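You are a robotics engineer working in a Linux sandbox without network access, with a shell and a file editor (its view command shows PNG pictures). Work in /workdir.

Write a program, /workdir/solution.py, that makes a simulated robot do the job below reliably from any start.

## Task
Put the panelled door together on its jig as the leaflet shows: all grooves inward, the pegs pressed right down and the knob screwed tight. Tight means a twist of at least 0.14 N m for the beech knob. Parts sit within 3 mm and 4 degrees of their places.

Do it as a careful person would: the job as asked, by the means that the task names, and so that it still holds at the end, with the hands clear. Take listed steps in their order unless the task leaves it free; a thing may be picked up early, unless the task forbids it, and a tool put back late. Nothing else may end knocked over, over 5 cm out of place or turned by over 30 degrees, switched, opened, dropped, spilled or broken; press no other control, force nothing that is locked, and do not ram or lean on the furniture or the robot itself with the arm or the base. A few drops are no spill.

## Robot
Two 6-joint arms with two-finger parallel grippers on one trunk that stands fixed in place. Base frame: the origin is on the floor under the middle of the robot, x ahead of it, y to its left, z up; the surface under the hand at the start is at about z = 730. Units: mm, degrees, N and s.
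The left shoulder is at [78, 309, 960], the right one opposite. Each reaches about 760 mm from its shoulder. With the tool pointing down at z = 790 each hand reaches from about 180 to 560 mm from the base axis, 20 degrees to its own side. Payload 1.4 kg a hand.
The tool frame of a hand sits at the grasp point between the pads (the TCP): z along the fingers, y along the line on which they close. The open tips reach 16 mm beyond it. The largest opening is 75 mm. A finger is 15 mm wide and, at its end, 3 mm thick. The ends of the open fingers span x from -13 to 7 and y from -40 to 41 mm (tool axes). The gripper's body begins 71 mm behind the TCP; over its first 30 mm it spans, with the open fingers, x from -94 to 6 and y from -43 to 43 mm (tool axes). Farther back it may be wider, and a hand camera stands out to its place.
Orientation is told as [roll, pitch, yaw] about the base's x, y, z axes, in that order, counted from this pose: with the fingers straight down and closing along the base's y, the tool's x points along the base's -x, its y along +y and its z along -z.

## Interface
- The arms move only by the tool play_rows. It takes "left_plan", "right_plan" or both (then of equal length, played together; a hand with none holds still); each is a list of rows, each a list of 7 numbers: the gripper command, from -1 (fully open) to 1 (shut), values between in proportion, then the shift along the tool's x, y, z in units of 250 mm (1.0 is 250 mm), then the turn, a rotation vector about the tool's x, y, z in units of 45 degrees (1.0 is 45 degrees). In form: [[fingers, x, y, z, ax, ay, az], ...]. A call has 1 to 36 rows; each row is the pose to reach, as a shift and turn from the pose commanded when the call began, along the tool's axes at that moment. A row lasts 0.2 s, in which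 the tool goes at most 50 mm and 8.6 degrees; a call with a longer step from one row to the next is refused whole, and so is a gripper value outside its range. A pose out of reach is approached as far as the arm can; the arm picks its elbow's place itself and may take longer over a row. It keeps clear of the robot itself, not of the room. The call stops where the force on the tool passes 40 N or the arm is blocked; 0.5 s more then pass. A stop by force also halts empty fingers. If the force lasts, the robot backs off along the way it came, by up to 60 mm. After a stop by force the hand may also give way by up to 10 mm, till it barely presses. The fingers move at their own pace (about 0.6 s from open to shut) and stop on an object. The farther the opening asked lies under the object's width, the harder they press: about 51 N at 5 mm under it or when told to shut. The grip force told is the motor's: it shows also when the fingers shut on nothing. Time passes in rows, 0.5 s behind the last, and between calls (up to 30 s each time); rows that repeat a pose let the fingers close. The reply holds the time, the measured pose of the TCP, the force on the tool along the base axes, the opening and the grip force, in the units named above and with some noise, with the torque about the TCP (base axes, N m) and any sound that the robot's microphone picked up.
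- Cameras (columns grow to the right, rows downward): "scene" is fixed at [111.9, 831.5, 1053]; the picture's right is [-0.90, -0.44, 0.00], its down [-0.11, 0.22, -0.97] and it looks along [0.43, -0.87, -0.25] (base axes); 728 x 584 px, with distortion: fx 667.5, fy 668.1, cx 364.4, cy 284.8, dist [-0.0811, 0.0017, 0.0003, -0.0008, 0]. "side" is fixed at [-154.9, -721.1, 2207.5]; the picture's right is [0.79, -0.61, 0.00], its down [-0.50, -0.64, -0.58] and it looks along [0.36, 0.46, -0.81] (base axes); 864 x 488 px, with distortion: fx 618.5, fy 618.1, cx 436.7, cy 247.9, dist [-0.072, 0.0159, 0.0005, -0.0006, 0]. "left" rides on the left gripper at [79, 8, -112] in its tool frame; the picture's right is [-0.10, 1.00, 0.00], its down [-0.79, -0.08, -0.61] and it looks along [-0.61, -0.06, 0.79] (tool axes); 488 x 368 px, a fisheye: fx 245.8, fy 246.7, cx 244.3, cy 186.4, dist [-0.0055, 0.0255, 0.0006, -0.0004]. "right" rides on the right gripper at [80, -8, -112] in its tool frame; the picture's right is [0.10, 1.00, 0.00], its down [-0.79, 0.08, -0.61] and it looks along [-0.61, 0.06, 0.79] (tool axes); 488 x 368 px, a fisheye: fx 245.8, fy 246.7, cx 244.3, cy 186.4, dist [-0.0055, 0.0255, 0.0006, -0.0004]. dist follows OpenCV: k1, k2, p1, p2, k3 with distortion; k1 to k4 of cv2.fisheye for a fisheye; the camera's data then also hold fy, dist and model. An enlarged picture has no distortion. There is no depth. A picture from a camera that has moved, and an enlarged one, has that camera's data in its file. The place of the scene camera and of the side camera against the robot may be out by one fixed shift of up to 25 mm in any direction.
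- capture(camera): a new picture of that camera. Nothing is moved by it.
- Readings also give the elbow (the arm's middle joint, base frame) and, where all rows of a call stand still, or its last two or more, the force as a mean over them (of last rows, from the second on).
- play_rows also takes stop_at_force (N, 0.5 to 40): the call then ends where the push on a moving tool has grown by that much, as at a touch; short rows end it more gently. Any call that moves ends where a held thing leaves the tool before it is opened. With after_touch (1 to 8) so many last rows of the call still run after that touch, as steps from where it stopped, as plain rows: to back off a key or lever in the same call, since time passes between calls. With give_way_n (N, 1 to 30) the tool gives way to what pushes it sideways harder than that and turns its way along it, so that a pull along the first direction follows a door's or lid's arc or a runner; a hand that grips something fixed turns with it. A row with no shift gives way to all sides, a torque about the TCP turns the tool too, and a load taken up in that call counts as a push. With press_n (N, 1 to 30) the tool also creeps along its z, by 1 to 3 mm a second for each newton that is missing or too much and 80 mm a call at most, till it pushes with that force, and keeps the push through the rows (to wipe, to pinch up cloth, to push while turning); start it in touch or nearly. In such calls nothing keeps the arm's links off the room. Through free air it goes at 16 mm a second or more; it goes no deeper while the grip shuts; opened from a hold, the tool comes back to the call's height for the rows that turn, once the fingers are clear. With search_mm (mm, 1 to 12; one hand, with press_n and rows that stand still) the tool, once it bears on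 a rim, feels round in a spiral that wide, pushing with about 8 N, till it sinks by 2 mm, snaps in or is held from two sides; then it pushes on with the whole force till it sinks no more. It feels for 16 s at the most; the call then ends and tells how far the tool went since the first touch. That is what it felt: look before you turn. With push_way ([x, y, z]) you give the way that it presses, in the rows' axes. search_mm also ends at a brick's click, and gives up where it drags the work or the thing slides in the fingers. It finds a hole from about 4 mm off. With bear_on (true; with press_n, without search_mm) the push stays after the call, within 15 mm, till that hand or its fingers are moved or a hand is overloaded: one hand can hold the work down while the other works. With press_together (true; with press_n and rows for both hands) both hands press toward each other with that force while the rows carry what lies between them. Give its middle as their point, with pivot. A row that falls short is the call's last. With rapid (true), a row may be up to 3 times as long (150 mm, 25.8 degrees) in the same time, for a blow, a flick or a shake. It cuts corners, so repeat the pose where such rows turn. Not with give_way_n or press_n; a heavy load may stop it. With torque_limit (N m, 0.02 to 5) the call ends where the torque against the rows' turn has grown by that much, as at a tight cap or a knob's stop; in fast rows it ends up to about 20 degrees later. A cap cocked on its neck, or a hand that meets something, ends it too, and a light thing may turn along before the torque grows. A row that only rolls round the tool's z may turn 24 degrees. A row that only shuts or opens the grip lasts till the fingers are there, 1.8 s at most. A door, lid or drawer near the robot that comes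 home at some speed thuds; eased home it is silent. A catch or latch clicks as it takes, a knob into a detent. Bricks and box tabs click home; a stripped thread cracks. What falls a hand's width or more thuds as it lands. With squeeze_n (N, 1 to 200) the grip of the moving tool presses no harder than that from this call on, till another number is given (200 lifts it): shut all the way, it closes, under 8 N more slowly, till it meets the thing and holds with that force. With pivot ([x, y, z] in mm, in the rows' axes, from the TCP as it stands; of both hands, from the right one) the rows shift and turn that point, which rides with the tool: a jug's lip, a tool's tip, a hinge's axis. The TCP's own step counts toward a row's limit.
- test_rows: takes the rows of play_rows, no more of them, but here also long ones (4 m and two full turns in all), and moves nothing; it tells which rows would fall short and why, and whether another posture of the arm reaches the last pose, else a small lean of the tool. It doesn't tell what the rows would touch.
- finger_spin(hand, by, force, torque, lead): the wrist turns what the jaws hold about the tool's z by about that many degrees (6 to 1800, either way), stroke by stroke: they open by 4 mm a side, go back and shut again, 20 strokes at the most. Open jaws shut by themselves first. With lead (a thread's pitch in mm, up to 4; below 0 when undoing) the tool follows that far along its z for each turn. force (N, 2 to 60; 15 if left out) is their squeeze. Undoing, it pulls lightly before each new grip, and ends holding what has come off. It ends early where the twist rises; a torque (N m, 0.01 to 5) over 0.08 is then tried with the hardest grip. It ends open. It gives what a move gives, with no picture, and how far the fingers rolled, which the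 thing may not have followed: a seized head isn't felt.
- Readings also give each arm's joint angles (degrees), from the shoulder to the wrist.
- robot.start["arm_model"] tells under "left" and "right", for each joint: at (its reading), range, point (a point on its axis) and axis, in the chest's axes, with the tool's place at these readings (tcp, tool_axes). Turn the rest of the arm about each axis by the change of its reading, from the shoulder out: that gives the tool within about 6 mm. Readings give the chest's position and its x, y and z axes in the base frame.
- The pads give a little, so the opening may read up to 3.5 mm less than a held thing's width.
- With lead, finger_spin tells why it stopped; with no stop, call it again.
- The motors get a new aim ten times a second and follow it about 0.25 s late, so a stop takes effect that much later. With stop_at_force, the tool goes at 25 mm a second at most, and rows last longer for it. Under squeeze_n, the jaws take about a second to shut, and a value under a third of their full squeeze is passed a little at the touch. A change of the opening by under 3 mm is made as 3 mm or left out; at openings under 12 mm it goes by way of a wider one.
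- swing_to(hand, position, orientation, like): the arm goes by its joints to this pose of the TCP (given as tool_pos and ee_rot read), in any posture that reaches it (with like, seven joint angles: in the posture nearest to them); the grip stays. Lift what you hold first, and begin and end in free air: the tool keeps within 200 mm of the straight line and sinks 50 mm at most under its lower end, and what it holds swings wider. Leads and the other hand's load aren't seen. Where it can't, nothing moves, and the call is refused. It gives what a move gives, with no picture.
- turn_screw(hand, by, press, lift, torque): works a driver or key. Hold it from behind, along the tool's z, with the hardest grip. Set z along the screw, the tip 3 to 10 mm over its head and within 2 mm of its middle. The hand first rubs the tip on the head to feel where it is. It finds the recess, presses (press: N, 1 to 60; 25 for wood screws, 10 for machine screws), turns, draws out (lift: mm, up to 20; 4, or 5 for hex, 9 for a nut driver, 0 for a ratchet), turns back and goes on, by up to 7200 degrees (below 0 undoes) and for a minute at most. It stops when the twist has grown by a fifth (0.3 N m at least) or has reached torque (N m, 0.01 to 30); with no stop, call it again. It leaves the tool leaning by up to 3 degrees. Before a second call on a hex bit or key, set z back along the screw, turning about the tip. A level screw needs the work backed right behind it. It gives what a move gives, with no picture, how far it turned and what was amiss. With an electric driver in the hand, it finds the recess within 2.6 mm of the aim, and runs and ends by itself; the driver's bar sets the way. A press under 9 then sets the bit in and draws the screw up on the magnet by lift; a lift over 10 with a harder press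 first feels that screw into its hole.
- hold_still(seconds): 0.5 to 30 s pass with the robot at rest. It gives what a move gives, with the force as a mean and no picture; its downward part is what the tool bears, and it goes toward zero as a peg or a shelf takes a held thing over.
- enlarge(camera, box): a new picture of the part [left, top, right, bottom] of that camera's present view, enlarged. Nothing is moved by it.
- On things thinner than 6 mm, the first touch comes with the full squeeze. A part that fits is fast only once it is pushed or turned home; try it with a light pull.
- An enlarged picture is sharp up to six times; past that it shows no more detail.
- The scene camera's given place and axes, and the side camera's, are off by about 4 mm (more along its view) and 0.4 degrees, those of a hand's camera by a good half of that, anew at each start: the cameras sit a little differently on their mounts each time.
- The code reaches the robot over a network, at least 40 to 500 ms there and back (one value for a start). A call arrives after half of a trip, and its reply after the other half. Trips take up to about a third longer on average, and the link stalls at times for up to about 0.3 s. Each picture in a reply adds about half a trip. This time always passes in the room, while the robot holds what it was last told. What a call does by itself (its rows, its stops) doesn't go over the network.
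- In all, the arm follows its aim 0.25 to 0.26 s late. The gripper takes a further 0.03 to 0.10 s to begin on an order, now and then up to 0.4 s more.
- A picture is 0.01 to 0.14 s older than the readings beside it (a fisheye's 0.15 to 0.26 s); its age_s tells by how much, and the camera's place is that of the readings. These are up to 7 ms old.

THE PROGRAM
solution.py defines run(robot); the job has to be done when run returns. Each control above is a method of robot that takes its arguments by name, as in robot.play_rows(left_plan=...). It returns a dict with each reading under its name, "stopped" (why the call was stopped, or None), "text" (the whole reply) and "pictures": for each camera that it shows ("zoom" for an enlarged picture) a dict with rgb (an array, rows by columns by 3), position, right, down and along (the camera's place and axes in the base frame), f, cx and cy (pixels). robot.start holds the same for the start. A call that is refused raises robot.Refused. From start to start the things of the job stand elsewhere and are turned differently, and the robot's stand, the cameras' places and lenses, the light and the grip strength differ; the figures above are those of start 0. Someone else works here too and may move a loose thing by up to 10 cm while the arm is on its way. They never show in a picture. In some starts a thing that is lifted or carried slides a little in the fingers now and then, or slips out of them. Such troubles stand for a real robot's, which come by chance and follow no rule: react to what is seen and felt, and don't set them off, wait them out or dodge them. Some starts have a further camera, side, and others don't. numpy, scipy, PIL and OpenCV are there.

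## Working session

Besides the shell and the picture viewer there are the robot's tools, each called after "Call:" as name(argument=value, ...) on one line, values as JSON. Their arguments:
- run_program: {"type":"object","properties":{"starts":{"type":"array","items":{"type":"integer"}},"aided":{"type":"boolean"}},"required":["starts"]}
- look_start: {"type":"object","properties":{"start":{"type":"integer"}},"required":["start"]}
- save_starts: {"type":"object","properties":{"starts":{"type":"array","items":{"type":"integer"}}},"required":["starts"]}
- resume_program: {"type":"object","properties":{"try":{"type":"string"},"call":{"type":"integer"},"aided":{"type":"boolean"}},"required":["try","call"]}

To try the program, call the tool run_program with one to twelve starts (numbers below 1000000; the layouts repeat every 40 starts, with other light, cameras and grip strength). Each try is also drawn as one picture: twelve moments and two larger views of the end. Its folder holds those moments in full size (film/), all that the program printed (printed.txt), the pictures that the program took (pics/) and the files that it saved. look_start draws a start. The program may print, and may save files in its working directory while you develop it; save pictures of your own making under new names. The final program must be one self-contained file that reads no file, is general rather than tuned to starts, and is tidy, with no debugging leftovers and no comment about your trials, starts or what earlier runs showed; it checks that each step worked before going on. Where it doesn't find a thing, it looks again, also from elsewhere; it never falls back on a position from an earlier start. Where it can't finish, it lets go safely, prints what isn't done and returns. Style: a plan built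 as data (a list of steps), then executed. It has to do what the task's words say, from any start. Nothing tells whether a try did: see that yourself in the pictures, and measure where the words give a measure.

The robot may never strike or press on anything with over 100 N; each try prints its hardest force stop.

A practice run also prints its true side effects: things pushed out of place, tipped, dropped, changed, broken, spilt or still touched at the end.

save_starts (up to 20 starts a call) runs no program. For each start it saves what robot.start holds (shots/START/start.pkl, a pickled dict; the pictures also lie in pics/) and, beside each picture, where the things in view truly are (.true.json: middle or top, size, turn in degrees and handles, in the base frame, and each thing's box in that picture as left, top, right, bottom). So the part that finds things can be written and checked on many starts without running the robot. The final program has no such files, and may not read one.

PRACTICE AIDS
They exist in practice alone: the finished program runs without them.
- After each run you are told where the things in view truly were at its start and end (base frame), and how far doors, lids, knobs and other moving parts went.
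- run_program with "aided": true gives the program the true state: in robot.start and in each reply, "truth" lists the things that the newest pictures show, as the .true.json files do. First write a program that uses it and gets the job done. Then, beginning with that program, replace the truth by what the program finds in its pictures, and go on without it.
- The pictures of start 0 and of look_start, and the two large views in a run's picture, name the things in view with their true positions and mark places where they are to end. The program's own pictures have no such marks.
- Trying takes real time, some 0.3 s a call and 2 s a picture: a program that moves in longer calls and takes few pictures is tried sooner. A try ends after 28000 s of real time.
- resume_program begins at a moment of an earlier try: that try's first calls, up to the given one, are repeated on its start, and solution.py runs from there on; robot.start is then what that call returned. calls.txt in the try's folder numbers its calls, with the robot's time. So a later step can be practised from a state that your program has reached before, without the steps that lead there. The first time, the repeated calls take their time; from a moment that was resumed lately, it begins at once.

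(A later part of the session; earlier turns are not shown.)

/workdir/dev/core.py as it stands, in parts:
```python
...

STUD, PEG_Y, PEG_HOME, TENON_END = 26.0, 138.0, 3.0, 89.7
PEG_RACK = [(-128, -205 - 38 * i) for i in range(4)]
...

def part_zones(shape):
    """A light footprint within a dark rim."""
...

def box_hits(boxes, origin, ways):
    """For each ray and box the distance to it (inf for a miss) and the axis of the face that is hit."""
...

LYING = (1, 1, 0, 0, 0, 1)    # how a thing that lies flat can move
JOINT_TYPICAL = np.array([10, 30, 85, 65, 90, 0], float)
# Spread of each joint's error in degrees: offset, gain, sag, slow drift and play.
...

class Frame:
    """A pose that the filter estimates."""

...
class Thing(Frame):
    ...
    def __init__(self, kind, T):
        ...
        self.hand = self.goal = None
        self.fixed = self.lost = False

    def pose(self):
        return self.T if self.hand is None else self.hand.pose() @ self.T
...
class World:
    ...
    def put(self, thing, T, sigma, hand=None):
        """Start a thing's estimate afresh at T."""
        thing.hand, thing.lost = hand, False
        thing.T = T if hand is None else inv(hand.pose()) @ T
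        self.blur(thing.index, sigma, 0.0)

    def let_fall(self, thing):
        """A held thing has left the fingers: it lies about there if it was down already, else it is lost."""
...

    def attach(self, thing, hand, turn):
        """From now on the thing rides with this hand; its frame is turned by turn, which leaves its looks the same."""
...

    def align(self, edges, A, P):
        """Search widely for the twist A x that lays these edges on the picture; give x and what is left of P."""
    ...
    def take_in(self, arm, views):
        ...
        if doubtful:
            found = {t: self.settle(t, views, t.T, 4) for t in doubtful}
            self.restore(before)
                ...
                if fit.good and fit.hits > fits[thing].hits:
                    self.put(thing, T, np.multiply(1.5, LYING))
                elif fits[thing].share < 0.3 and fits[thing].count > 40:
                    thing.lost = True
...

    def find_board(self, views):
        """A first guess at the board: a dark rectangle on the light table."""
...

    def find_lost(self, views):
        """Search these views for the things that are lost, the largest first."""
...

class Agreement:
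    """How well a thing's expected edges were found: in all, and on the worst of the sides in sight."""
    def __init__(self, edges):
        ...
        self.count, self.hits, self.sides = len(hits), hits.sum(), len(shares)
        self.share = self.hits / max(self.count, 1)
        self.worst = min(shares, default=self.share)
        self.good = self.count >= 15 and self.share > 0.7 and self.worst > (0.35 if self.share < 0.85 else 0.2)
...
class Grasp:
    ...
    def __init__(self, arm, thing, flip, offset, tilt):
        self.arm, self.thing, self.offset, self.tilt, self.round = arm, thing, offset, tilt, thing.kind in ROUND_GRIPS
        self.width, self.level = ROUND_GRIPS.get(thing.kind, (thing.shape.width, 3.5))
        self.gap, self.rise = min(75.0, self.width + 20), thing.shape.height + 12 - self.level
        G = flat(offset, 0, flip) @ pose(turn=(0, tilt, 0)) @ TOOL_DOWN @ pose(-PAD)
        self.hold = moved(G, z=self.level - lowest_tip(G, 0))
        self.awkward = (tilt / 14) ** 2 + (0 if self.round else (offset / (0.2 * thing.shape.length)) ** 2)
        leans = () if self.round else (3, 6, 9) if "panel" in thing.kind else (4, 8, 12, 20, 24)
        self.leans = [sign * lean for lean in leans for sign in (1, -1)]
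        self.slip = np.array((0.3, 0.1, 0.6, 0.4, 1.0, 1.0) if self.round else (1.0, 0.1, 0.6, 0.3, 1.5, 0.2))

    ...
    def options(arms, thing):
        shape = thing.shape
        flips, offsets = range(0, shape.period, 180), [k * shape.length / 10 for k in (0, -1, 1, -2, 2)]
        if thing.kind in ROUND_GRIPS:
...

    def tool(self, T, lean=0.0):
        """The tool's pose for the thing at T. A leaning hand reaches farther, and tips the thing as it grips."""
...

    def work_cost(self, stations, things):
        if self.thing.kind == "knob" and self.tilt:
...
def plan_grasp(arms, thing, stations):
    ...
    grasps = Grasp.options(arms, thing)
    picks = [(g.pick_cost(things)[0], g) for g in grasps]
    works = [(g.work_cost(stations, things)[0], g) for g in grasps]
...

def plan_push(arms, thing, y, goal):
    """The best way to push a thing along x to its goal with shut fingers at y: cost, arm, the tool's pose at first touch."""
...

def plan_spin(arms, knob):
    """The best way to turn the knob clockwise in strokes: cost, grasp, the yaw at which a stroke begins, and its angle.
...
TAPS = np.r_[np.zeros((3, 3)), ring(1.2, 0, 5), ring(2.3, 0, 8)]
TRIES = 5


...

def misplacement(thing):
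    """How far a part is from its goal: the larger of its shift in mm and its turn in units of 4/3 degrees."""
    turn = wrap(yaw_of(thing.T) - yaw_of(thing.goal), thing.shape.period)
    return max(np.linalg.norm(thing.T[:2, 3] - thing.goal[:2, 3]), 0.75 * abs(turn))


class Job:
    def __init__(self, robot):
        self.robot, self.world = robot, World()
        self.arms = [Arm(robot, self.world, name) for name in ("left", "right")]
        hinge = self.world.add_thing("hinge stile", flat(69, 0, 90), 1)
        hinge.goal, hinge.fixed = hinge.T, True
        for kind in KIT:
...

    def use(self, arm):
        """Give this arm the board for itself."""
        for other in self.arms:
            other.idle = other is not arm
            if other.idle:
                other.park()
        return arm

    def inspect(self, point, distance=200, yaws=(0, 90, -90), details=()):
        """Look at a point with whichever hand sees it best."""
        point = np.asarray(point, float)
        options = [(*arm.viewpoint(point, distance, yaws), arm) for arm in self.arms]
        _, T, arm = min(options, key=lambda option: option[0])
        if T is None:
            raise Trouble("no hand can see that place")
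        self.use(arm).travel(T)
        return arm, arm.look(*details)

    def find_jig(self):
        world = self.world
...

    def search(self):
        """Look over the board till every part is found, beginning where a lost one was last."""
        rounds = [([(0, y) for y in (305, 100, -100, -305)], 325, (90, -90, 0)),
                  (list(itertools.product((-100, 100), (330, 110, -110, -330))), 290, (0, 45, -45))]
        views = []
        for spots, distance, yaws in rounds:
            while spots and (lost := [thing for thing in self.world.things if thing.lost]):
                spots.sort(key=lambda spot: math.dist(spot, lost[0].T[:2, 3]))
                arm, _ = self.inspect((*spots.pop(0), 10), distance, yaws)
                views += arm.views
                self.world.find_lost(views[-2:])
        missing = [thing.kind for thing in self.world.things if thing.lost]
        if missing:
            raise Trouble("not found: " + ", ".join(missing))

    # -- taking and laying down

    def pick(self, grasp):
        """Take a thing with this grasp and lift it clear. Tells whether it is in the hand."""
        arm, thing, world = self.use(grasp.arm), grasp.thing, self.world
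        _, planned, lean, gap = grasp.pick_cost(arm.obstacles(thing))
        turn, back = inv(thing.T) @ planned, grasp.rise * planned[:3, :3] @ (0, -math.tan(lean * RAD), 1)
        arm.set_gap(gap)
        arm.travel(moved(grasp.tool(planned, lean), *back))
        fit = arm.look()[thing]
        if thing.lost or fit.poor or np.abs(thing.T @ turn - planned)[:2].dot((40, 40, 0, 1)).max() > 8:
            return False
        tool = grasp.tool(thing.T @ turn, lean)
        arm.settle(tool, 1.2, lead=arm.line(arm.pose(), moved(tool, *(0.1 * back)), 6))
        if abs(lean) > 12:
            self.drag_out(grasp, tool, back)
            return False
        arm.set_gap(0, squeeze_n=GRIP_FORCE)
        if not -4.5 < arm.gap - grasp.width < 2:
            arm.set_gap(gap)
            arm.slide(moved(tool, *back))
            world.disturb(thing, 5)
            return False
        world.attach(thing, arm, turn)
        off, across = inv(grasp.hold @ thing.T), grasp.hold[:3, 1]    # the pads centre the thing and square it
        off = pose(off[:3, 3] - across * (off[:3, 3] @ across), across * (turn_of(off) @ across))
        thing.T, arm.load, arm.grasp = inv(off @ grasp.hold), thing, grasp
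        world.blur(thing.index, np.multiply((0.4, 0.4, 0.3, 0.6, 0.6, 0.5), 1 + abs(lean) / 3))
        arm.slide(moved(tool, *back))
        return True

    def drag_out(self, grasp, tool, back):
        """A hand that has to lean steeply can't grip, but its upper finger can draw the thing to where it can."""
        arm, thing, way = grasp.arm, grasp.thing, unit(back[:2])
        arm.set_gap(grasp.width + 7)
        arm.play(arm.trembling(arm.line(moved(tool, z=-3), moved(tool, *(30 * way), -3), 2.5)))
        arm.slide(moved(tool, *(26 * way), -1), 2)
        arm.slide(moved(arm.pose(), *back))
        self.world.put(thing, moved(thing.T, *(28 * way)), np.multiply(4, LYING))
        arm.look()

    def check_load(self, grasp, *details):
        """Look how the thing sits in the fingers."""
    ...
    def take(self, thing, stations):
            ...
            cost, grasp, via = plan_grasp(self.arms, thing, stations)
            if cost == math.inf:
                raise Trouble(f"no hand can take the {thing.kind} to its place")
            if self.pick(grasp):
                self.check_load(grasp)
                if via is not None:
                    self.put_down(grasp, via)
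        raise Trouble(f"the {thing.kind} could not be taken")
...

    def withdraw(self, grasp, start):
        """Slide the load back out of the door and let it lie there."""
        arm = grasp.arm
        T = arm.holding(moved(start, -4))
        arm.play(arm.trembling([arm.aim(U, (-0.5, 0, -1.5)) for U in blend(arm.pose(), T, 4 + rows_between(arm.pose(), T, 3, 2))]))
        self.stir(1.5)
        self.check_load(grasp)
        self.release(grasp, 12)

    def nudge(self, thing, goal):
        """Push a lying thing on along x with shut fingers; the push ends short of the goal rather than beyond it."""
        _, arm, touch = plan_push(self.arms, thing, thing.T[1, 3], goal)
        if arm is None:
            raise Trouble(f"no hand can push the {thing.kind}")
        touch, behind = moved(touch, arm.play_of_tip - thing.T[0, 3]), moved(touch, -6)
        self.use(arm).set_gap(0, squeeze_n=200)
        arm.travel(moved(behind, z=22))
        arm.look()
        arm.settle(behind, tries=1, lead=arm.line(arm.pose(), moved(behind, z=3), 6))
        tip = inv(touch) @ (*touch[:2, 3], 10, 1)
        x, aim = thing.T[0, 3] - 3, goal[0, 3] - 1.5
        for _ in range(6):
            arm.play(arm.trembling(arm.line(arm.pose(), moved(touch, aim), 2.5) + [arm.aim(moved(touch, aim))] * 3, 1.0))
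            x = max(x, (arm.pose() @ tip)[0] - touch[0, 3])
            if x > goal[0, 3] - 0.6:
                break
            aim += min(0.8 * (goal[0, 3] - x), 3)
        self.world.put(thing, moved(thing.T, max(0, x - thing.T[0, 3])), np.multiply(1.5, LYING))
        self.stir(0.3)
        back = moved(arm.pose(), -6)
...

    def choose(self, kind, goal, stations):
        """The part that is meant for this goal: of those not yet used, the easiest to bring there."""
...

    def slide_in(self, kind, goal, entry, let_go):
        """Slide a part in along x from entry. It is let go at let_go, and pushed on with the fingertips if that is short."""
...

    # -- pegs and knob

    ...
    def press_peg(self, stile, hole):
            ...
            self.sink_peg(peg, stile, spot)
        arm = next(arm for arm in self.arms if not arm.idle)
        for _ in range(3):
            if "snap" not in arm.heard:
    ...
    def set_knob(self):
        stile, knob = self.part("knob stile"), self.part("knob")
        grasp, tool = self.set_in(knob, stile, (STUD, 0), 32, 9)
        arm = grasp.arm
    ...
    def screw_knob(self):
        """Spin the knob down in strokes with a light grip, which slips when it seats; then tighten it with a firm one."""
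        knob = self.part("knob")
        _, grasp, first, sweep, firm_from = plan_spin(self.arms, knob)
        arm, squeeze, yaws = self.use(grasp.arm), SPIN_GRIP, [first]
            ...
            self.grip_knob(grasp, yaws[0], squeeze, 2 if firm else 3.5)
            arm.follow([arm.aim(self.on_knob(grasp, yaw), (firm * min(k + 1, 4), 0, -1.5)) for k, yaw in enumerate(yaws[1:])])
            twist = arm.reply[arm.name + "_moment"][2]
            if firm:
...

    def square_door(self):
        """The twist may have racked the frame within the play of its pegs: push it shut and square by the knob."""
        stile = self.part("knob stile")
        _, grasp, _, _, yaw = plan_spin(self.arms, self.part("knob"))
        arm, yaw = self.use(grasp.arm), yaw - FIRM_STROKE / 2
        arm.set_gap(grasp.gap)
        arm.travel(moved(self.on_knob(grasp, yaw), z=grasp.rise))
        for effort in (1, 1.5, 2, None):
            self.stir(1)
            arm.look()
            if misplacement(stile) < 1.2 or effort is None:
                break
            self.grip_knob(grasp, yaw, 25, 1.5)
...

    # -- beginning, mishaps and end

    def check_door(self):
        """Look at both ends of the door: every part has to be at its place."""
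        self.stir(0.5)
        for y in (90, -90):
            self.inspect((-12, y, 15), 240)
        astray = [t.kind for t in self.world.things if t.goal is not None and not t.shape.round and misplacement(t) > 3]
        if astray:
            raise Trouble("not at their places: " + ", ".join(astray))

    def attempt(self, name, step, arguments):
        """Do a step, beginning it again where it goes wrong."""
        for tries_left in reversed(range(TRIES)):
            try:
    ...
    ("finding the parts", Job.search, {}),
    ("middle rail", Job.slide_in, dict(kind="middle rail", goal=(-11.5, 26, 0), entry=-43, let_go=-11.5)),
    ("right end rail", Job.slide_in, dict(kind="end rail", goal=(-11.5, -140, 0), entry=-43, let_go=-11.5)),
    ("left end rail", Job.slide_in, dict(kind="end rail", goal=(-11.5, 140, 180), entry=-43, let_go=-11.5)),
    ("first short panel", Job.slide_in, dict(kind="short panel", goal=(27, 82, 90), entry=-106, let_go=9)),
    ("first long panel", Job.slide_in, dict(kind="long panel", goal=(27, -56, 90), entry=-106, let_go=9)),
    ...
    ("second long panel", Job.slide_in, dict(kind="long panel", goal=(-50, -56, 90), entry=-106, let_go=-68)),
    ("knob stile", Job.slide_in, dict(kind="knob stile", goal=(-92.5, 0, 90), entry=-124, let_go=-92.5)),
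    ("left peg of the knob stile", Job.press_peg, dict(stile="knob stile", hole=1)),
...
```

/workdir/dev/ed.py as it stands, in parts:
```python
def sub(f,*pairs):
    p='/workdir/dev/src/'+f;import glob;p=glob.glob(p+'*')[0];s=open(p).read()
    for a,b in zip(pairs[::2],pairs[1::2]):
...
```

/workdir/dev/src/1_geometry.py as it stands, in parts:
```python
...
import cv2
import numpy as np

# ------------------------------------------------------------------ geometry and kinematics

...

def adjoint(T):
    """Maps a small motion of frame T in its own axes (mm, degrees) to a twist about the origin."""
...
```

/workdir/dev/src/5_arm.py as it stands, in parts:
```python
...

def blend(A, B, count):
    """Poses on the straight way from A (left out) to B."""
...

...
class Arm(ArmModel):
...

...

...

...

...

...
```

```bash
cd /workdir/dev; cat ed.py; cat > /tmp/e1.py <<'E'
import sys;sys.path.insert(0,'/workdir/dev')
from ed import *
sub('1',"import numpy as np\n","import numpy as np\nfrom scipy.optimize import linprog\n")
sub('2','''STUD, PEG_Y,''','''def resting(shape, T, things):
    """The pose in which a shape comes to rest when it is let down at T on these things, given as (shape, pose)."""
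    T = flat(T[0, 3], T[1, 3], yaw_of(T))
    sole = np.array([(x, y, box[2, 0]) for box in shape.boxes for x, y in itertools.product(
        *(np.linspace(low + 2, high - 2, 2 + int((high - low) / 7)) for low, high in box[:2]))])
    ground = np.full(len(sole), -20.0)
    for other, U in things:
        p = apply(inv(U) @ T, sole)[:, :2]
        over = ((p[:, None] > other.boxes[:, :2, 0]) & (p[:, None] < other.boxes[:, :2, 1])).all(2)
        ground = np.maximum(ground, np.where(over, other.boxes[:, 2, 1], -np.inf).max(1) + U[2, 3] + p @ U[2, :2])
    plane = np.c_[np.ones(len(sole)), sole[:, :2]]
    z, along, across = linprog((1, 0, 0), -plane, sole[:, 2] - ground, bounds=[(None, None), (-0.7, 0.7), (-0.7, 0.7)]).x
    return T @ pose((0, 0, z), np.degrees(np.arctan((across, -along, 0))))


STUD, PEG_Y,''')
sub('4','''LYING = (1, 1, 0, 0, 0, 1)    # how a thing that lies flat can move
''','''LYING, PILED = (1, 1, 0, 0, 0, 1), (1, 1, 0.5, 1, 0.5, 1)    # how a thing can move that lies flat, or on other things
''',
'''        self.fixed = self.lost = False
''','''        self.fixed = self.lost = False
        self.trail = []    # the poses from which it may have fallen
''',
'''class Frame:
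''','''def piled(T):
    return abs(T[2, 3]) > 2.5 or T[2, 2] < 0.999


class Frame:
''')
between('4','    def let_fall(','    def attach(','''    def let_fall(self, thing, since):
        """A held thing has left the fingers on its way from since: it lies about there if it was down already, else it is lost."""
        T = thing.pose()
        way = np.linalg.norm(T[:2, 3] - since[:2, 3])
        trail = [T] + blend(T, since, 1 + int(way / 11))[:11]
        self.put(thing, flat(*trail[len(trail) // 2][:2, 3], yaw_of(T)), np.multiply(4, LYING))
        if max(T[2, 3], since[2, 3]) > 5:
            thing.lost, thing.trail = True, trail

''')
sub('4','''        thing.hand, thing.lost = hand, False
''','''        thing.hand, thing.lost, thing.trail = hand, False, []
''',
'''    def align(self''','''    def solids(self, *but):
        """Shape and pose of all that is known to lie about."""
        return [(t.shape, t.T) for t in self.known() if t.hand is None and t not in but]

    def align(self''',
'''            found = {t: self.settle(t, views, t.T, 4) for t in doubtful}''','''            found = {t: self.settle(t, views, t.T, piled(t.T)) for t in doubtful}''',
'''                    self.put(thing, T, np.multiply(1.5, LYING))
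                elif''','''                    self.found_at(thing, T)
                elif''',
'''    def let_fall(''','''    def found_at(self, thing, T, mm=1.5):
        self.put(thing, T, np.multiply(mm, PILED if piled(T) else LYING))

    def let_fall(''')
between('4','    def settle(','    def find_board(','''    def settle(self, thing, views, T, on_top=False):
        """Try a thing near pose T, maybe on top of others, in views whose cameras are known; gives the agreement and the pose."""
        trial = Thing(thing.kind, T)
        things = [t for t in self.known() if t is not thing] + [trial]
        for spread in (5, 2.5, 1) if on_top else (4, 1):
            if on_top:
                trial.T = resting(trial.shape, trial.T, self.solids(thing))
            edges = [e for view in views for e in expected_edges(view, things + [self.base], [trial])]
            if edges:
                sigma = np.multiply((spread, spread, 2, 2, 2, spread * 100 / max(trial.shape.length, 100)), PILED if piled(trial.T) else LYING)
                trial.shift(self.align(edges, adjoint(trial.T), np.diag(sigma ** 2))[0])
        for e in edges:
            e.search(3)
        return Agreement(edges), trial.T

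    def explained(self, views, *trials):
        """How well the known things, and these, account for the pictures."""
        things = self.known() + list(trials)
        edges = [e for view in views for e in expected_edges(view, things + [self.base], things)]
        for e in edges:
            e.search(3)
        return Agreement(edges).score

''')
between('4','    def find_lost(','class Agreement','''    def find_lost(self, views, thorough):
        """Search these views for the things that are lost, the largest first.

        A thing has to show all its sides. A thorough search asks for less, and also tries it on top of others.
        """
        grid = level_grid((-200, 200), (-430, 430), 15, 2)
        image = plan_map(views, grid, [self.base], footprint(self.board.shape, flat(0, 0), grid, -6))
        for thing in 2 * sorted(self.things, key=lambda t: (t.lost, -t.shape.length * t.shape.width)):
            if thing.lost and thing.kind != "peg":
                guesses = [T @ flat(0, 0, turn) for T in likely_places(thing.shape, image, grid) for turn in range(0, thing.shape.period, 180)]
                results = [self.settle(thing, views, T) for T in guesses]
                results = [(fit, T) for fit, T in results if fit.good and fit.sides > 2 + (thing.shape.length < 300)]
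                if results:
                    self.found_at(thing, max(results, key=lambda r: r[0].share)[1])
                elif thorough:
                    self.find_awkward(thing, views, guesses)
                    thorough = False
            if not thing.lost and thing is not self.board and thing.hand is None:
                image[footprint(thing.shape, thing.T, grid, 3)] = -0.3

    def find_awkward(self, thing, views, guesses):
        """Look for a thing that lies against others, on them or over the board's edge: with it the pictures make more sense."""
        results = [self.settle(thing, views, T) for T in guesses] + [self.settle(thing, views, T, True) for T in guesses + thing.trail]
        results = sorted((r for r in results if r[0].good and r[0].sides > 1), key=lambda r: -r[0].score)[:5]
        without = self.explained(views)
        gain, T = max(((self.explained(views, Thing(thing.kind, T)) - without, T) for _, T in results), key=lambda r: r[0], default=(0, None))
        if gain > 20 * len(views):
            self.found_at(thing, T, 2)


''')
sub('4','''        self.share = self.hits / max(self.count, 1)
''','''        self.share, self.score = self.hits / max(self.count, 1), self.hits - 1.5 * (self.count - self.hits)
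''')
between('3','def part_zones(','def box_hits(','''def likely_places(shape, image, grid):
    """The poses at which the plan map best shows a light footprint of this shape within a dark rim."""
    def zones(patch, T):
        return [(1, footprint(shape, T, patch)), (-1, footprint(shape, T, patch, 10) & ~footprint(shape, T, patch, 2))]

    untried = np.ones(image.shape, bool)
    for _ in range(3):
        score, T = best_match(image * untried, grid, shape.length / 2 + 20, [0] if shape.round else range(0, 180, 5), zones)
        if score > 0.3:
            untried &= ~footprint(shape, T, grid)
            yield T


''')
# blend belongs to the geometry
s=open('/workdir/dev/src/5_arm.py').read();a=s.index('def blend(');b=s.index('def rows_between(');blend=s[a:b];open('/workdir/dev/src/5_arm.py','w').write(s[:a]+s[b:])
sub('1','def adjoint(',blend+'def adjoint(')
sub('5','''        return [(t.shape, t.T) for t in self.world.known() if t.hand is None and t is not self.world.board and t not in but]''','''        return self.world.solids(self.world.board, *but)''',
'''        self.note(self.robot.play_rows(**{self.name + "_plan": rows}, **options))
        stopped''','''        since = self.load and self.load.pose()
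        self.note(self.robot.play_rows(**{self.name + "_plan": rows}, **options))
        stopped''',
'let_fall(thing)','let_fall(thing, since)',
'''        return -math.inf if q is None else min(self.room(apply(T, points), radii, things), self.allowance(q, gap))''',
'''        points = apply(T, points)
        return -math.inf if q is None or points[:, 2].min() < 0.5 else min(self.room(points, radii, things), self.allowance(q, gap))''',
'''        return max(0, 70 - q[2]) / 20 + max(0, 10 - margin) / 4 +''','''        return (max(0, 75 - q[2]) / 20) ** 2 + max(0, 10 - margin) / 4 +''',
'False, 1.0, "", None','False, 1.8, "", None')
E
python3 /tmp/e1.py && sh build.sh && sed -n '50,66p' src/1_geometry.py
```

```text
def sub(f,*pairs):
    p='/workdir/dev/src/'+f;import glob;p=glob.glob(p+'*')[0];s=open(p).read()
    for a,b in zip(pairs[::2],pairs[1::2]):
        assert s.count(a)==1,(s.count(a),a)
        s=s.replace(a,b)
    open(p,'w').write(s)
def between(f,a,b,new):
    import glob;p=glob.glob('/workdir/dev/src/'+f+'*')[0];s=open(p).read();assert s.count(a)==1,(s.count(a),a);i=s.index(a);j=s.index(b,i+len(a)) if b else len(s);open(p,'w').write(s[:i]+new+s[j:])
    return out


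def turn_of(T):
    return cv2.Rodrigues(np.ascontiguousarray(T[:3, :3]))[0].ravel() / RAD


def yaw_of(T):
    return math.atan2(T[1, 0] - T[0, 1], T[0, 0] + T[1, 1]) / RAD


def tilt_of(T):
    return math.acos(np.clip(T[2, 2], -1, 1)) / RAD


def wrap(angle, period=360.0):
    return (angle + period / 2) % period - period / 2
```

```bash
cd /workdir/dev; cat > /tmp/e2.py <<'E'
import sys;sys.path.insert(0,'/workdir/dev')
from ed import *
sub('6','''        self.width, self.level = ROUND_GRIPS.get(thing.kind, (thing.shape.width, 3.5))
        self.gap, self.rise = min(75.0, self.width + 20), thing.shape.height + 12 - self.level
''','''        rolled = min(16 * abs(thing.pose()[2, 1]), 3.5 if "panel" in thing.kind else 5)    # the lower finger has to clear the board
        self.width, level = ROUND_GRIPS.get(thing.kind, (thing.shape.width, 3.5 + rolled))
        self.gap, self.rise = min(75.0, self.width + 20), thing.shape.height + 12 - level
''','z=self.level - lowest','z=level - lowest',
'''        leans = () if self.round else (3, 6, 9) if "panel" in thing.kind else (4, 8, 12, 20, 24)
        self.leans = [sign * lean for lean in leans for sign in (1, -1)]
''','',
'for k in (0, -1, 1, -2, 2)]','for k in (0, -1, 1, -2, 2)]')
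between('6','    def tool(self','    def work_cost','''    def tool(self, T):
        """The tool's pose for the thing at T."""
        return T @ self.hold

    def strain(self, stations, things, gap):
        """The cost of having the thing at these poses, and those poses, turned as suits best if the thing allows."""
        shape, best = self.thing.shape, (math.inf, None)
        turned = [[T @ flat(0, 0, turn) for T in stations] for turn in range(0, 360, shape.period)]
        for cost, poses in sorted(((max(self.arm.stretch(self.tool(T)) for T in poses), poses) for poses in turned), key=lambda o: o[0]):
            if cost < best[0]:
                room = min(self.arm.clearance(self.tool(T), gap, things) for T in poses)
                cost += 6 * any(self.arm.hidden(self.tool(T), T[:3, 3]) for T in poses)
                best = cheapest([best, (cost + max(0, 7 - room) / 3 if room > 1 else math.inf, poses)])
        return best

    def pick_cost(self, T, things):
        """The cost of taking the thing where it lies at T, its pose for that, and the gap of the fingers."""
        for extra, gap in ((0, self.gap), (4, self.width + 12)):
            cost, poses = self.strain([T], things, gap)
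            if poses:
                return self.awkward + extra + cost, poses[0], gap
        return math.inf, None, None

''')
sub('6','g.pick_cost(things)[0]','g.pick_cost(thing.T, things)[0]')
between('6','def plan_push(','def plan_spin(','''def plan_push(arms, thing, point, way):
    """The best way to push a thing with shut fingers, by way along the line through point: cost, arm, the tool's pose at first touch."""
    things, (points, _), options = arms[0].obstacles(thing), hand_points(0), []
    line = flat(*point, math.degrees(math.atan2(way[1], way[0])))
    along, outline = line[:2, 0], apply(inv(line) @ thing.T, thing.shape.edges)
    behind = outline[np.abs(outline[:, 1]) < 12, 0].min() - 30
    for level, yaw, lean, tilt, arm in itertools.product((4, 15, 23), (-90, 90, 0, 180), (0, -10, 10, -20, 20), TILTS, arms):
        cost = (tilt / 14) ** 2 + (lean / 8) ** 2 + level / 8 + (yaw % 180 == 0)
        if cost < cheapest(options)[0]:
            T = flat(0, 0, yaw) @ pose(turn=(lean, 0, 0)) @ pose(turn=(0, tilt, 0)) @ TOOL_DOWN
            T = line @ moved(T, behind, -apply(T, (2.5, 0, 13))[1], level - lowest_tip(T, 0))
            if arm.reach(moved(T, *(25 * along + way))) is None:
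                continue
            for _ in range(5):
                apart = distances(thing.shape, thing.T, apply(T, points)).min()
                T = moved(T, *(apart * along))
            path = [moved(T, *shift) for shift in (-7 * along, way / 2, way + 4 * along)]
            cost += max(map(arm.stretch, path)) + 3 * arm.hidden(T, thing.T[:3, 3]) if apart < 0.5 else math.inf
            room = min(arm.clearance(U, 0, things) for U in path) if cost < cheapest(options)[0] else 0
            options.append((cost + max(0, 7 - room) / 3 if room > 1 else math.inf, arm, T))
    return cheapest(options, 3)


def ease_of_taking(arms, thing, T):
    """The cost of the best grasp of a thing that lies at T, 30 at most."""
    things, best = arms[0].obstacles(thing), 30
    for grasp in sorted(Grasp.options(arms, thing), key=lambda g: g.awkward):
        if grasp.awkward < best - 1:
            best = min(best, grasp.pick_cost(T, things)[0])
    return best


def plan_shove(arms, thing):
    """The push that takes a thing to where it is easier to grip, without running into others; None if there is none."""
    solids, options, best = arms[0].world.solids(thing), [], (math.inf, None)
    for heading, length in itertools.product(range(0, 360, 90), (22, 45)):
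        way = length * flat(0, 0, yaw_of(thing.T) + heading)[:2, 0]
        path = [resting(thing.shape, moved(thing.T, *(share * way)), solids) for share in (0.3, 0.6, 1, 1.15)]
        if all(-1 < T[2, 3] < thing.T[2, 3] + 2.5 for T in path) and (np.abs(path[-1][:2, 3]) < (160, 385)).all():
            options.append((ease_of_taking(arms, thing, path[2]) + length / 30 + np.linalg.norm(path[2][:2, 3]) / 50, way))
    for cost, way in sorted(options, key=lambda option: option[0]):
        if cost < best[0]:
            best = cheapest([best, (cost + plan_push(arms, thing, thing.T[:2, 3], way)[0] / 2, way)])
    return best[1]


''')
between('7','    def search(self)','    # -- taking and laying','''    def search(self):
        """Look over the board till every part is found, beginning where a lost one was last."""
        lost = [thing for thing in self.world.things if thing.lost]
        last, looks, views = lost[0].T[:2, 3] if lost else (0, 0), [], []
        if lost and lost[0].trail:
            looks = [(last, 260, (90, -90, 0)), (last, 260, (0, 45, -45))]
        for xs, ys, distance, yaws in SEARCH:
            looks += [(spot, distance, yaws) for spot in sorted(itertools.product(xs, ys), key=lambda spot: math.dist(spot, last))]
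        for spot, distance, yaws in looks:
            if lost and self.inspect((*spot, 10), distance, yaws):
                views += self.worker.views
                self.world.find_lost(views[-2:], len(views) > (1 if len(lost) < 3 else 4))
                lost = [thing for thing in self.world.things if thing.lost]
        if lost:
            raise Trouble("not found: " + ", ".join(thing.kind for thing in lost))

''')
between('7','    def use(self','    def find_jig','''    def use(self, arm):
        """Give this arm the board for itself."""
        for other in self.arms:
            other.idle = other is not arm
            if other.idle:
                other.park()
        self.worker = arm
        return arm

    def inspect(self, point, distance, yaws=(0, 90, -90)):
        """Look at a point with whichever hand sees it best. Tells whether one does."""
        _, T, arm = cheapest([(*arm.viewpoint(np.asarray(point, float), distance, yaws), arm) for arm in self.arms])
        if T is not None:
            self.use(arm).travel(T)
            arm.look()
        return T is not None

''')
sub('7','''        self.arms = [Arm(robot, self.world, name) for name in ("left", "right")]
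''','''        self.arms = [Arm(robot, self.world, name) for name in ("left", "right")]
        self.worker = self.arms[0]
''','''TRIES = 5
''','''# Rounds of looks for lost parts: the spots' x and y, the camera's distance, and the hand's yaws by preference.
SEARCH = [((0,), (305, 100, -100, -305), 325, (90, -90, 0)), ((-100, 100), (330, 110, -110, -330), 290, (0, 45, -45))]
TRIES = 5
''','''        arm = next(arm for arm in self.arms if not arm.idle)
''','''        arm = self.worker
''',
'''def misplacement(thing):
    """How far a part is from its goal: the larger of its shift in mm and its turn in units of 4/3 degrees."""
    turn = wrap(yaw_of(thing.T) - yaw_of(thing.goal), thing.shape.period)
    return max(np.linalg.norm(thing.T[:2, 3] - thing.goal[:2, 3]), 0.75 * abs(turn))
''','''def offset(thing, back=0.0):
    """How far a part's middle, or its point so far back toward the robot, is from where it belongs."""
    turn = wrap(yaw_of(thing.T) - yaw_of(thing.goal), 180)
    return thing.T[:2, 3] - thing.goal[:2, 3] - (0, back * math.sin(turn * RAD))


def misplaced(thing):
    return np.linalg.norm(offset(thing)) > 3 or abs(wrap(yaw_of(thing.T) - yaw_of(thing.goal), thing.shape.period)) > 4
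''')
between('7','    def pick(self','    def check_load','''    def pick(self, grasp):
        """Take a thing with this grasp and lift it clear. Tells whether it is in the hand."""
        arm, thing, world = self.use(grasp.arm), grasp.thing, self.world
        _, planned, gap = grasp.pick_cost(thing.T, arm.obstacles(thing))
        turn, back = inv(thing.T) @ planned, grasp.rise * planned[:3, 2]
        arm.set_gap(gap)
        arm.travel(moved(grasp.tool(planned), *back))
        fit = arm.look()[thing]
        if thing.lost or fit.poor or np.abs(thing.T @ turn - planned)[:2].dot((40, 40, 0, 1)).max() > 8:
            return False
        tool = grasp.tool(thing.T @ turn)
        arm.settle(tool, 1.2, lead=arm.line(arm.pose(), moved(tool, *(0.1 * back)), 6))
        arm.set_gap(0, squeeze_n=GRIP_FORCE)
        if not -4.5 < arm.gap - grasp.width < 2:
            arm.set_gap(gap)
            arm.slide(moved(tool, *back))
            world.disturb(thing, 5)
            return False
        world.attach(thing, arm, turn)
        off, across = inv(grasp.hold @ thing.T), grasp.hold[:3, 1]    # the pads centre the thing and square it
        off = pose(off[:3, 3] - across * (off[:3, 3] @ across), across * (turn_of(off) @ across))
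        thing.T, arm.load, arm.grasp = inv(off @ grasp.hold), thing, grasp
        world.blur(thing.index, (0.4, 0.4, 0.3, 0.6, 0.6, 0.5))
        arm.slide(moved(tool, *back))
        return True

    def push(self, thing, point, way):
        """Push a lying thing with shut fingers along the line through point, by way or a little less. Tells whether a hand can."""
        _, arm, touch = plan_push(self.arms, thing, point, way)
        if arm is None:
            return False
        world, was, length, along = self.world, thing.T, np.linalg.norm(way), unit(way)
        behind, touch = moved(touch, *(-6 * along)), moved(touch, *(arm.play_of_tip * along))
        self.use(arm).set_gap(0, squeeze_n=200)
        arm.travel(moved(behind, z=22))
        arm.look()
        if thing.lost or np.linalg.norm(thing.T[:2, 3] - was[:2, 3]) > 3:
            return True
        arm.settle(behind, tries=1, lead=arm.line(arm.pose(), moved(behind, z=3), 6))
        tip, gone, aim = (2.5, 0, 10), 0.0, length - 1.5
        for _ in range(6):
            T = moved(touch, *(aim * along))
            arm.play(arm.trembling(arm.line(arm.pose(), T, 2.5) + [arm.aim(T)] * 3, 1.0))
            gone = max(gone, (apply(arm.pose(), tip) - apply(touch, tip))[:2] @ along)
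            if gone > length - 0.6:
                break
            aim += min(0.8 * (length - gone), 3)
        T, lengthwise = moved(was, *(gone * along)), thing.fixed and along[0] > 0.9
        if thing.fixed:
            self.stir(0.3 if lengthwise else 0.5 + length / 3)
            world.found_at(thing, T, 1.5 if lengthwise else 1.5 + length / 3)
        else:
            world.found_at(thing, resting(thing.shape, T, world.solids(thing)), 5)
        back = moved(arm.pose(), *(-6 * along))
        arm.follow(arm.line(arm.pose(), back, 2) + arm.line(back, moved(back, *(-3 * along), 26), 6))
        arm.look()
        if lengthwise:
            arm.play_of_tip = np.clip(arm.play_of_tip + 0.7 * (T[0, 3] - thing.T[0, 3]), 0, 3)
        return True

''')
sub('7','''            if cost == math.inf:
                raise Trouble(f"no hand can take the {thing.kind} to its place")
            if self.pick(grasp):
''','''            if cost == math.inf:
                way = plan_shove(self.arms, thing) if ease_of_taking(self.arms, thing, thing.T) > 15 else None
                if way is None or not self.push(thing, thing.T[:2, 3], way):
                    raise Trouble(f"no hand can take the {thing.kind} to its place")
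            elif self.pick(grasp):
''')
between('7','    def withdraw(self','    def choose(self','''    def withdraw(self, grasp, start):
        """Slide the load back out of the door and let it lie there."""
        arm = grasp.arm
        for pull in (0.5, 1.5, 3):
            T = arm.holding(moved(start, -3))
            arm.play(arm.trembling([arm.aim(U, (-pull, 0, -1.5)) for U in blend(arm.pose(), T, 4 + rows_between(arm.pose(), T, 3, 2))]))
            self.stir(1.5)
            self.check_load(grasp)
            if grasp.thing.pose()[0, 3] < start[0, 3] + 1:
                break
        self.release(grasp, 12)

    def nudge(self, thing, short, aside, back=0.0):
        """Push a part of the door if it is so far short of home, or its point so far back is so far aside. Tells whether it did."""
        x, y = offset(thing, back)
        point = thing.goal[:2, 3] + (x - back, y)
        return (x < -short and self.push(thing, point, np.array([-x, 0.0]))
                or abs(y) > aside and self.push(thing, point, np.array([0.0, -y])))

    def line_up_rails(self, tolerance):
        """Push the rails home and their free tenons into line, where other parts have moved them."""
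        rails = [thing for thing in self.world.things if "rail" in thing.kind and thing.fixed]
        for _ in range(7):
            rails.sort(key=lambda rail: -abs(offset(rail, TENON_SPOT)[1]))
            if not any(self.nudge(rail, 3, tolerance, TENON_SPOT) for rail in rails):
                break
        return rails

''')
between('7','    def slide_in(self','    # -- pegs and knob','''    def way_in(self, thing, entry, let_go, rails):
        """Where a part is set down and where it is let go: in line with the rails that it meets, and clear of their ends."""
        x, y = thing.goal[:2, 3]
        met = np.array([offset(rail, TENON_SPOT) for rail in rails if abs(rail.goal[1, 3] - y) < thing.shape.length / 2 + 25] or [(0, 0)])
        aside = np.clip((met[:, 1].min() + met[:, 1].max()) / 2, -3, 3)
        start, end = moved(thing.goal, entry - x + min(0, met[:, 0].min() + 1), aside), moved(thing.goal, let_go - x, aside)
        if "panel" in thing.kind:
            grasps, things = Grasp.options(self.arms, thing), self.arms[0].obstacles(thing)
            start = cheapest([(lean / 2 + min(g.work_cost([T, end], things)[0] for g in grasps), T)
                              for lean in (0, 4, 8, 12) for T in [tipped(start, lean)]])[1]
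        return [start, end]

    def slide_in(self, kind, goal, entry, let_go, tolerance=2.5):
        """Slide a part in along x from entry, once the rails are in line within the tolerance.

        It is let go at let_go, and pushed on with the fingertips if that is short of the goal.
        """
        goal = flat(*goal)
        thing = self.choose(kind, goal, [moved(goal, x - goal[0, 3]) for x in (entry, let_go)])
        if not thing.fixed:
            if thing.hand is not None:
                self.lay_aside(thing.hand.grasp)
            self.clear_way()
            rails = [] if "rail" in kind else self.line_up_rails(tolerance)
            grasp, (start, end) = self.take(thing, self.way_in(thing, entry, let_go, rails))
            self.bring(grasp, start)
            held_home = let_go == goal[0, 3]
            try:
                if not self.feed(grasp, start, end, 8 if held_home else 1):
                    raise Trouble(f"the {kind} sticks")
            except Trouble:
                if thing.hand is None:
                    thing.fixed = not thing.lost and thing.T[0, 3] > entry + 12
                else:
                    self.withdraw(grasp, start)
                raise
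            self.release(grasp, 20 if held_home else 9)
            thing.fixed = True
        for _ in range(4):
            self.nudge(thing, 1.3, math.inf)
        if offset(thing)[0] < -3:
            raise Trouble(f"the {kind} does not go home")

''')
sub('7','''        knob = self.part("knob")
        _, grasp, first''','''        stile, knob = self.part("knob stile"), self.part("knob")
        _, grasp, first''',
'''            arm.follow([arm.aim(self.on_knob(grasp, yaw), (firm * min(k + 1, 4), 0, -1.5)) for k, yaw in enumerate(yaws[1:])])
''','''            square = np.clip(-0.6 * offset(stile), -1.5, 1.5)
            arm.follow([arm.aim(self.on_knob(grasp, yaw), (square[0] + firm * min(k + 1, 4), square[1], -1.5)) for k, yaw in enumerate(yaws[1:])])
''')
between('7','    def square_door(self','    # -- beginning, mishaps','''    def square_door(self):
        """The twist may have racked the frame within the play of its pegs: push it shut and square."""
        stile = self.part("knob stile")
        for _ in range(6):
            self.stir(1)
            self.inspect(apply(stile.goal, (100, 0, 15)), 220)
            if not self.nudge(stile, 1.4, 1.2):
                break
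        if misplaced(stile):
            raise Trouble("the door is not square")

''')
between('7','    def check_door(self','    def attempt(','''    def check_door(self):
        """Look afresh at both ends of the door: every part has to be at its place."""
        parts = [thing for thing in self.world.things if thing.goal is not None and not thing.shape.round]
        for thing in parts:
            self.world.found_at(thing, thing.goal)
        for y in (90, -90):
            self.inspect((-12, y, 15), 240)
        astray = [thing.kind for thing in parts if misplaced(thing)]
        if astray:
            raise Trouble("not at their places: " + ", ".join(astray))

''')
sub('2','STUD, PEG_Y, PEG_HOME, TENON_END = 26.0, 138.0, 3.0, 89.7','STUD, PEG_Y, PEG_HOME, TENON_END, TENON_SPOT = 26.0, 138.0, 3.0, 89.7, 79.0')
sub('8','''    ("middle rail", Job.slide_in, dict(kind="middle rail", goal=(-11.5, 26, 0), entry=-43, let_go=-11.5)),
    ("right end rail", Job.slide_in, dict(kind="end rail", goal=(-11.5, -140, 0), entry=-43, let_go=-11.5)),
''','''    ("right end rail", Job.slide_in, dict(kind="end rail", goal=(-11.5, -140, 0), entry=-43, let_go=-11.5)),
    ("middle rail", Job.slide_in, dict(kind="middle rail", goal=(-11.5, 26, 0), entry=-43, let_go=-11.5)),
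''','let_go=-92.5)','let_go=-92.5, tolerance=1.0)')
E
python3 /tmp/e2.py && sh build.sh && cat /tmp/t10.py; python3 -m pyflakes core.py 2>&1 | head
```

```text
import sys;sys.path.insert(0,'/tmp')
from t9 import *
def run(bx,by,seed):
    job=make(bx,by);rng=np.random.default_rng(seed);line=f'{bx},{by} s{seed}:'
    for a in job.arms: a.errors[0]=rng.normal(size=6)*[.7,.7,.7,2,2,2];q=inverse(a.side,moved(TOOL_DOWN,400,300*a.side,850));a.root.T=moved(a.root.T,*(forward(a.side,q)-forward(a.side,q+a.errors[0]))[:3,3])
    for kind,st,goal in S:
        c=[t for t in job.world.things if t.kind==kind and t.goal is None]
        if 'panel' in kind:
            gs,th=Grasp.options(job.arms,c[0]),job.arms[0].obstacles(c[0])
            T=cheapest([(lean / 2 + min(g.work_cost([T, st[1]], th)[0] for g in gs), T) for lean in (0, 4, 8, 12) for T in [tipped(st[0], lean)]])[1];st=[T,st[1]]
            if tilt_of(T)>1: line+=f' tip{tilt_of(T):.0f}'
        plans=[plan_grasp(job.arms,t,st) for t in c];i=int(np.argmin([p[0] for p in plans]));p=plans[i];t=c[i];out=''
        for n in range(3):
            if p[1] is None: out+='NONE';break
            g=p[1];pc=g.pick_cost(g.arm.obstacles(t))
            if pc[2] or abs(g.tilt)>24: out+=f'l{pc[2]:.0f}t{g.tilt}'
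            if p[2] is None: break
            t.T=p[2];out+='v';p=plan_grasp(job.arms,t,st)
        t.T=t.goal=goal
        if out: line+=f" {''.join(w[0] for w in kind.split())}:{out}"
    try: c,g,f,sw,fi=plan_spin(job.arms,t);line+=f' spin {g.arm.name[0]} {f} {sw} firm@{fi-15}'
    except Trouble: line+=' NOSPIN'
    print(line,flush=True)
if __name__=='__main__':
  for a in sys.argv[1:]:
    for seed in range(1,3): run(*map(int,a.split(',')),seed)
python3.13: No module named pyflakes
```

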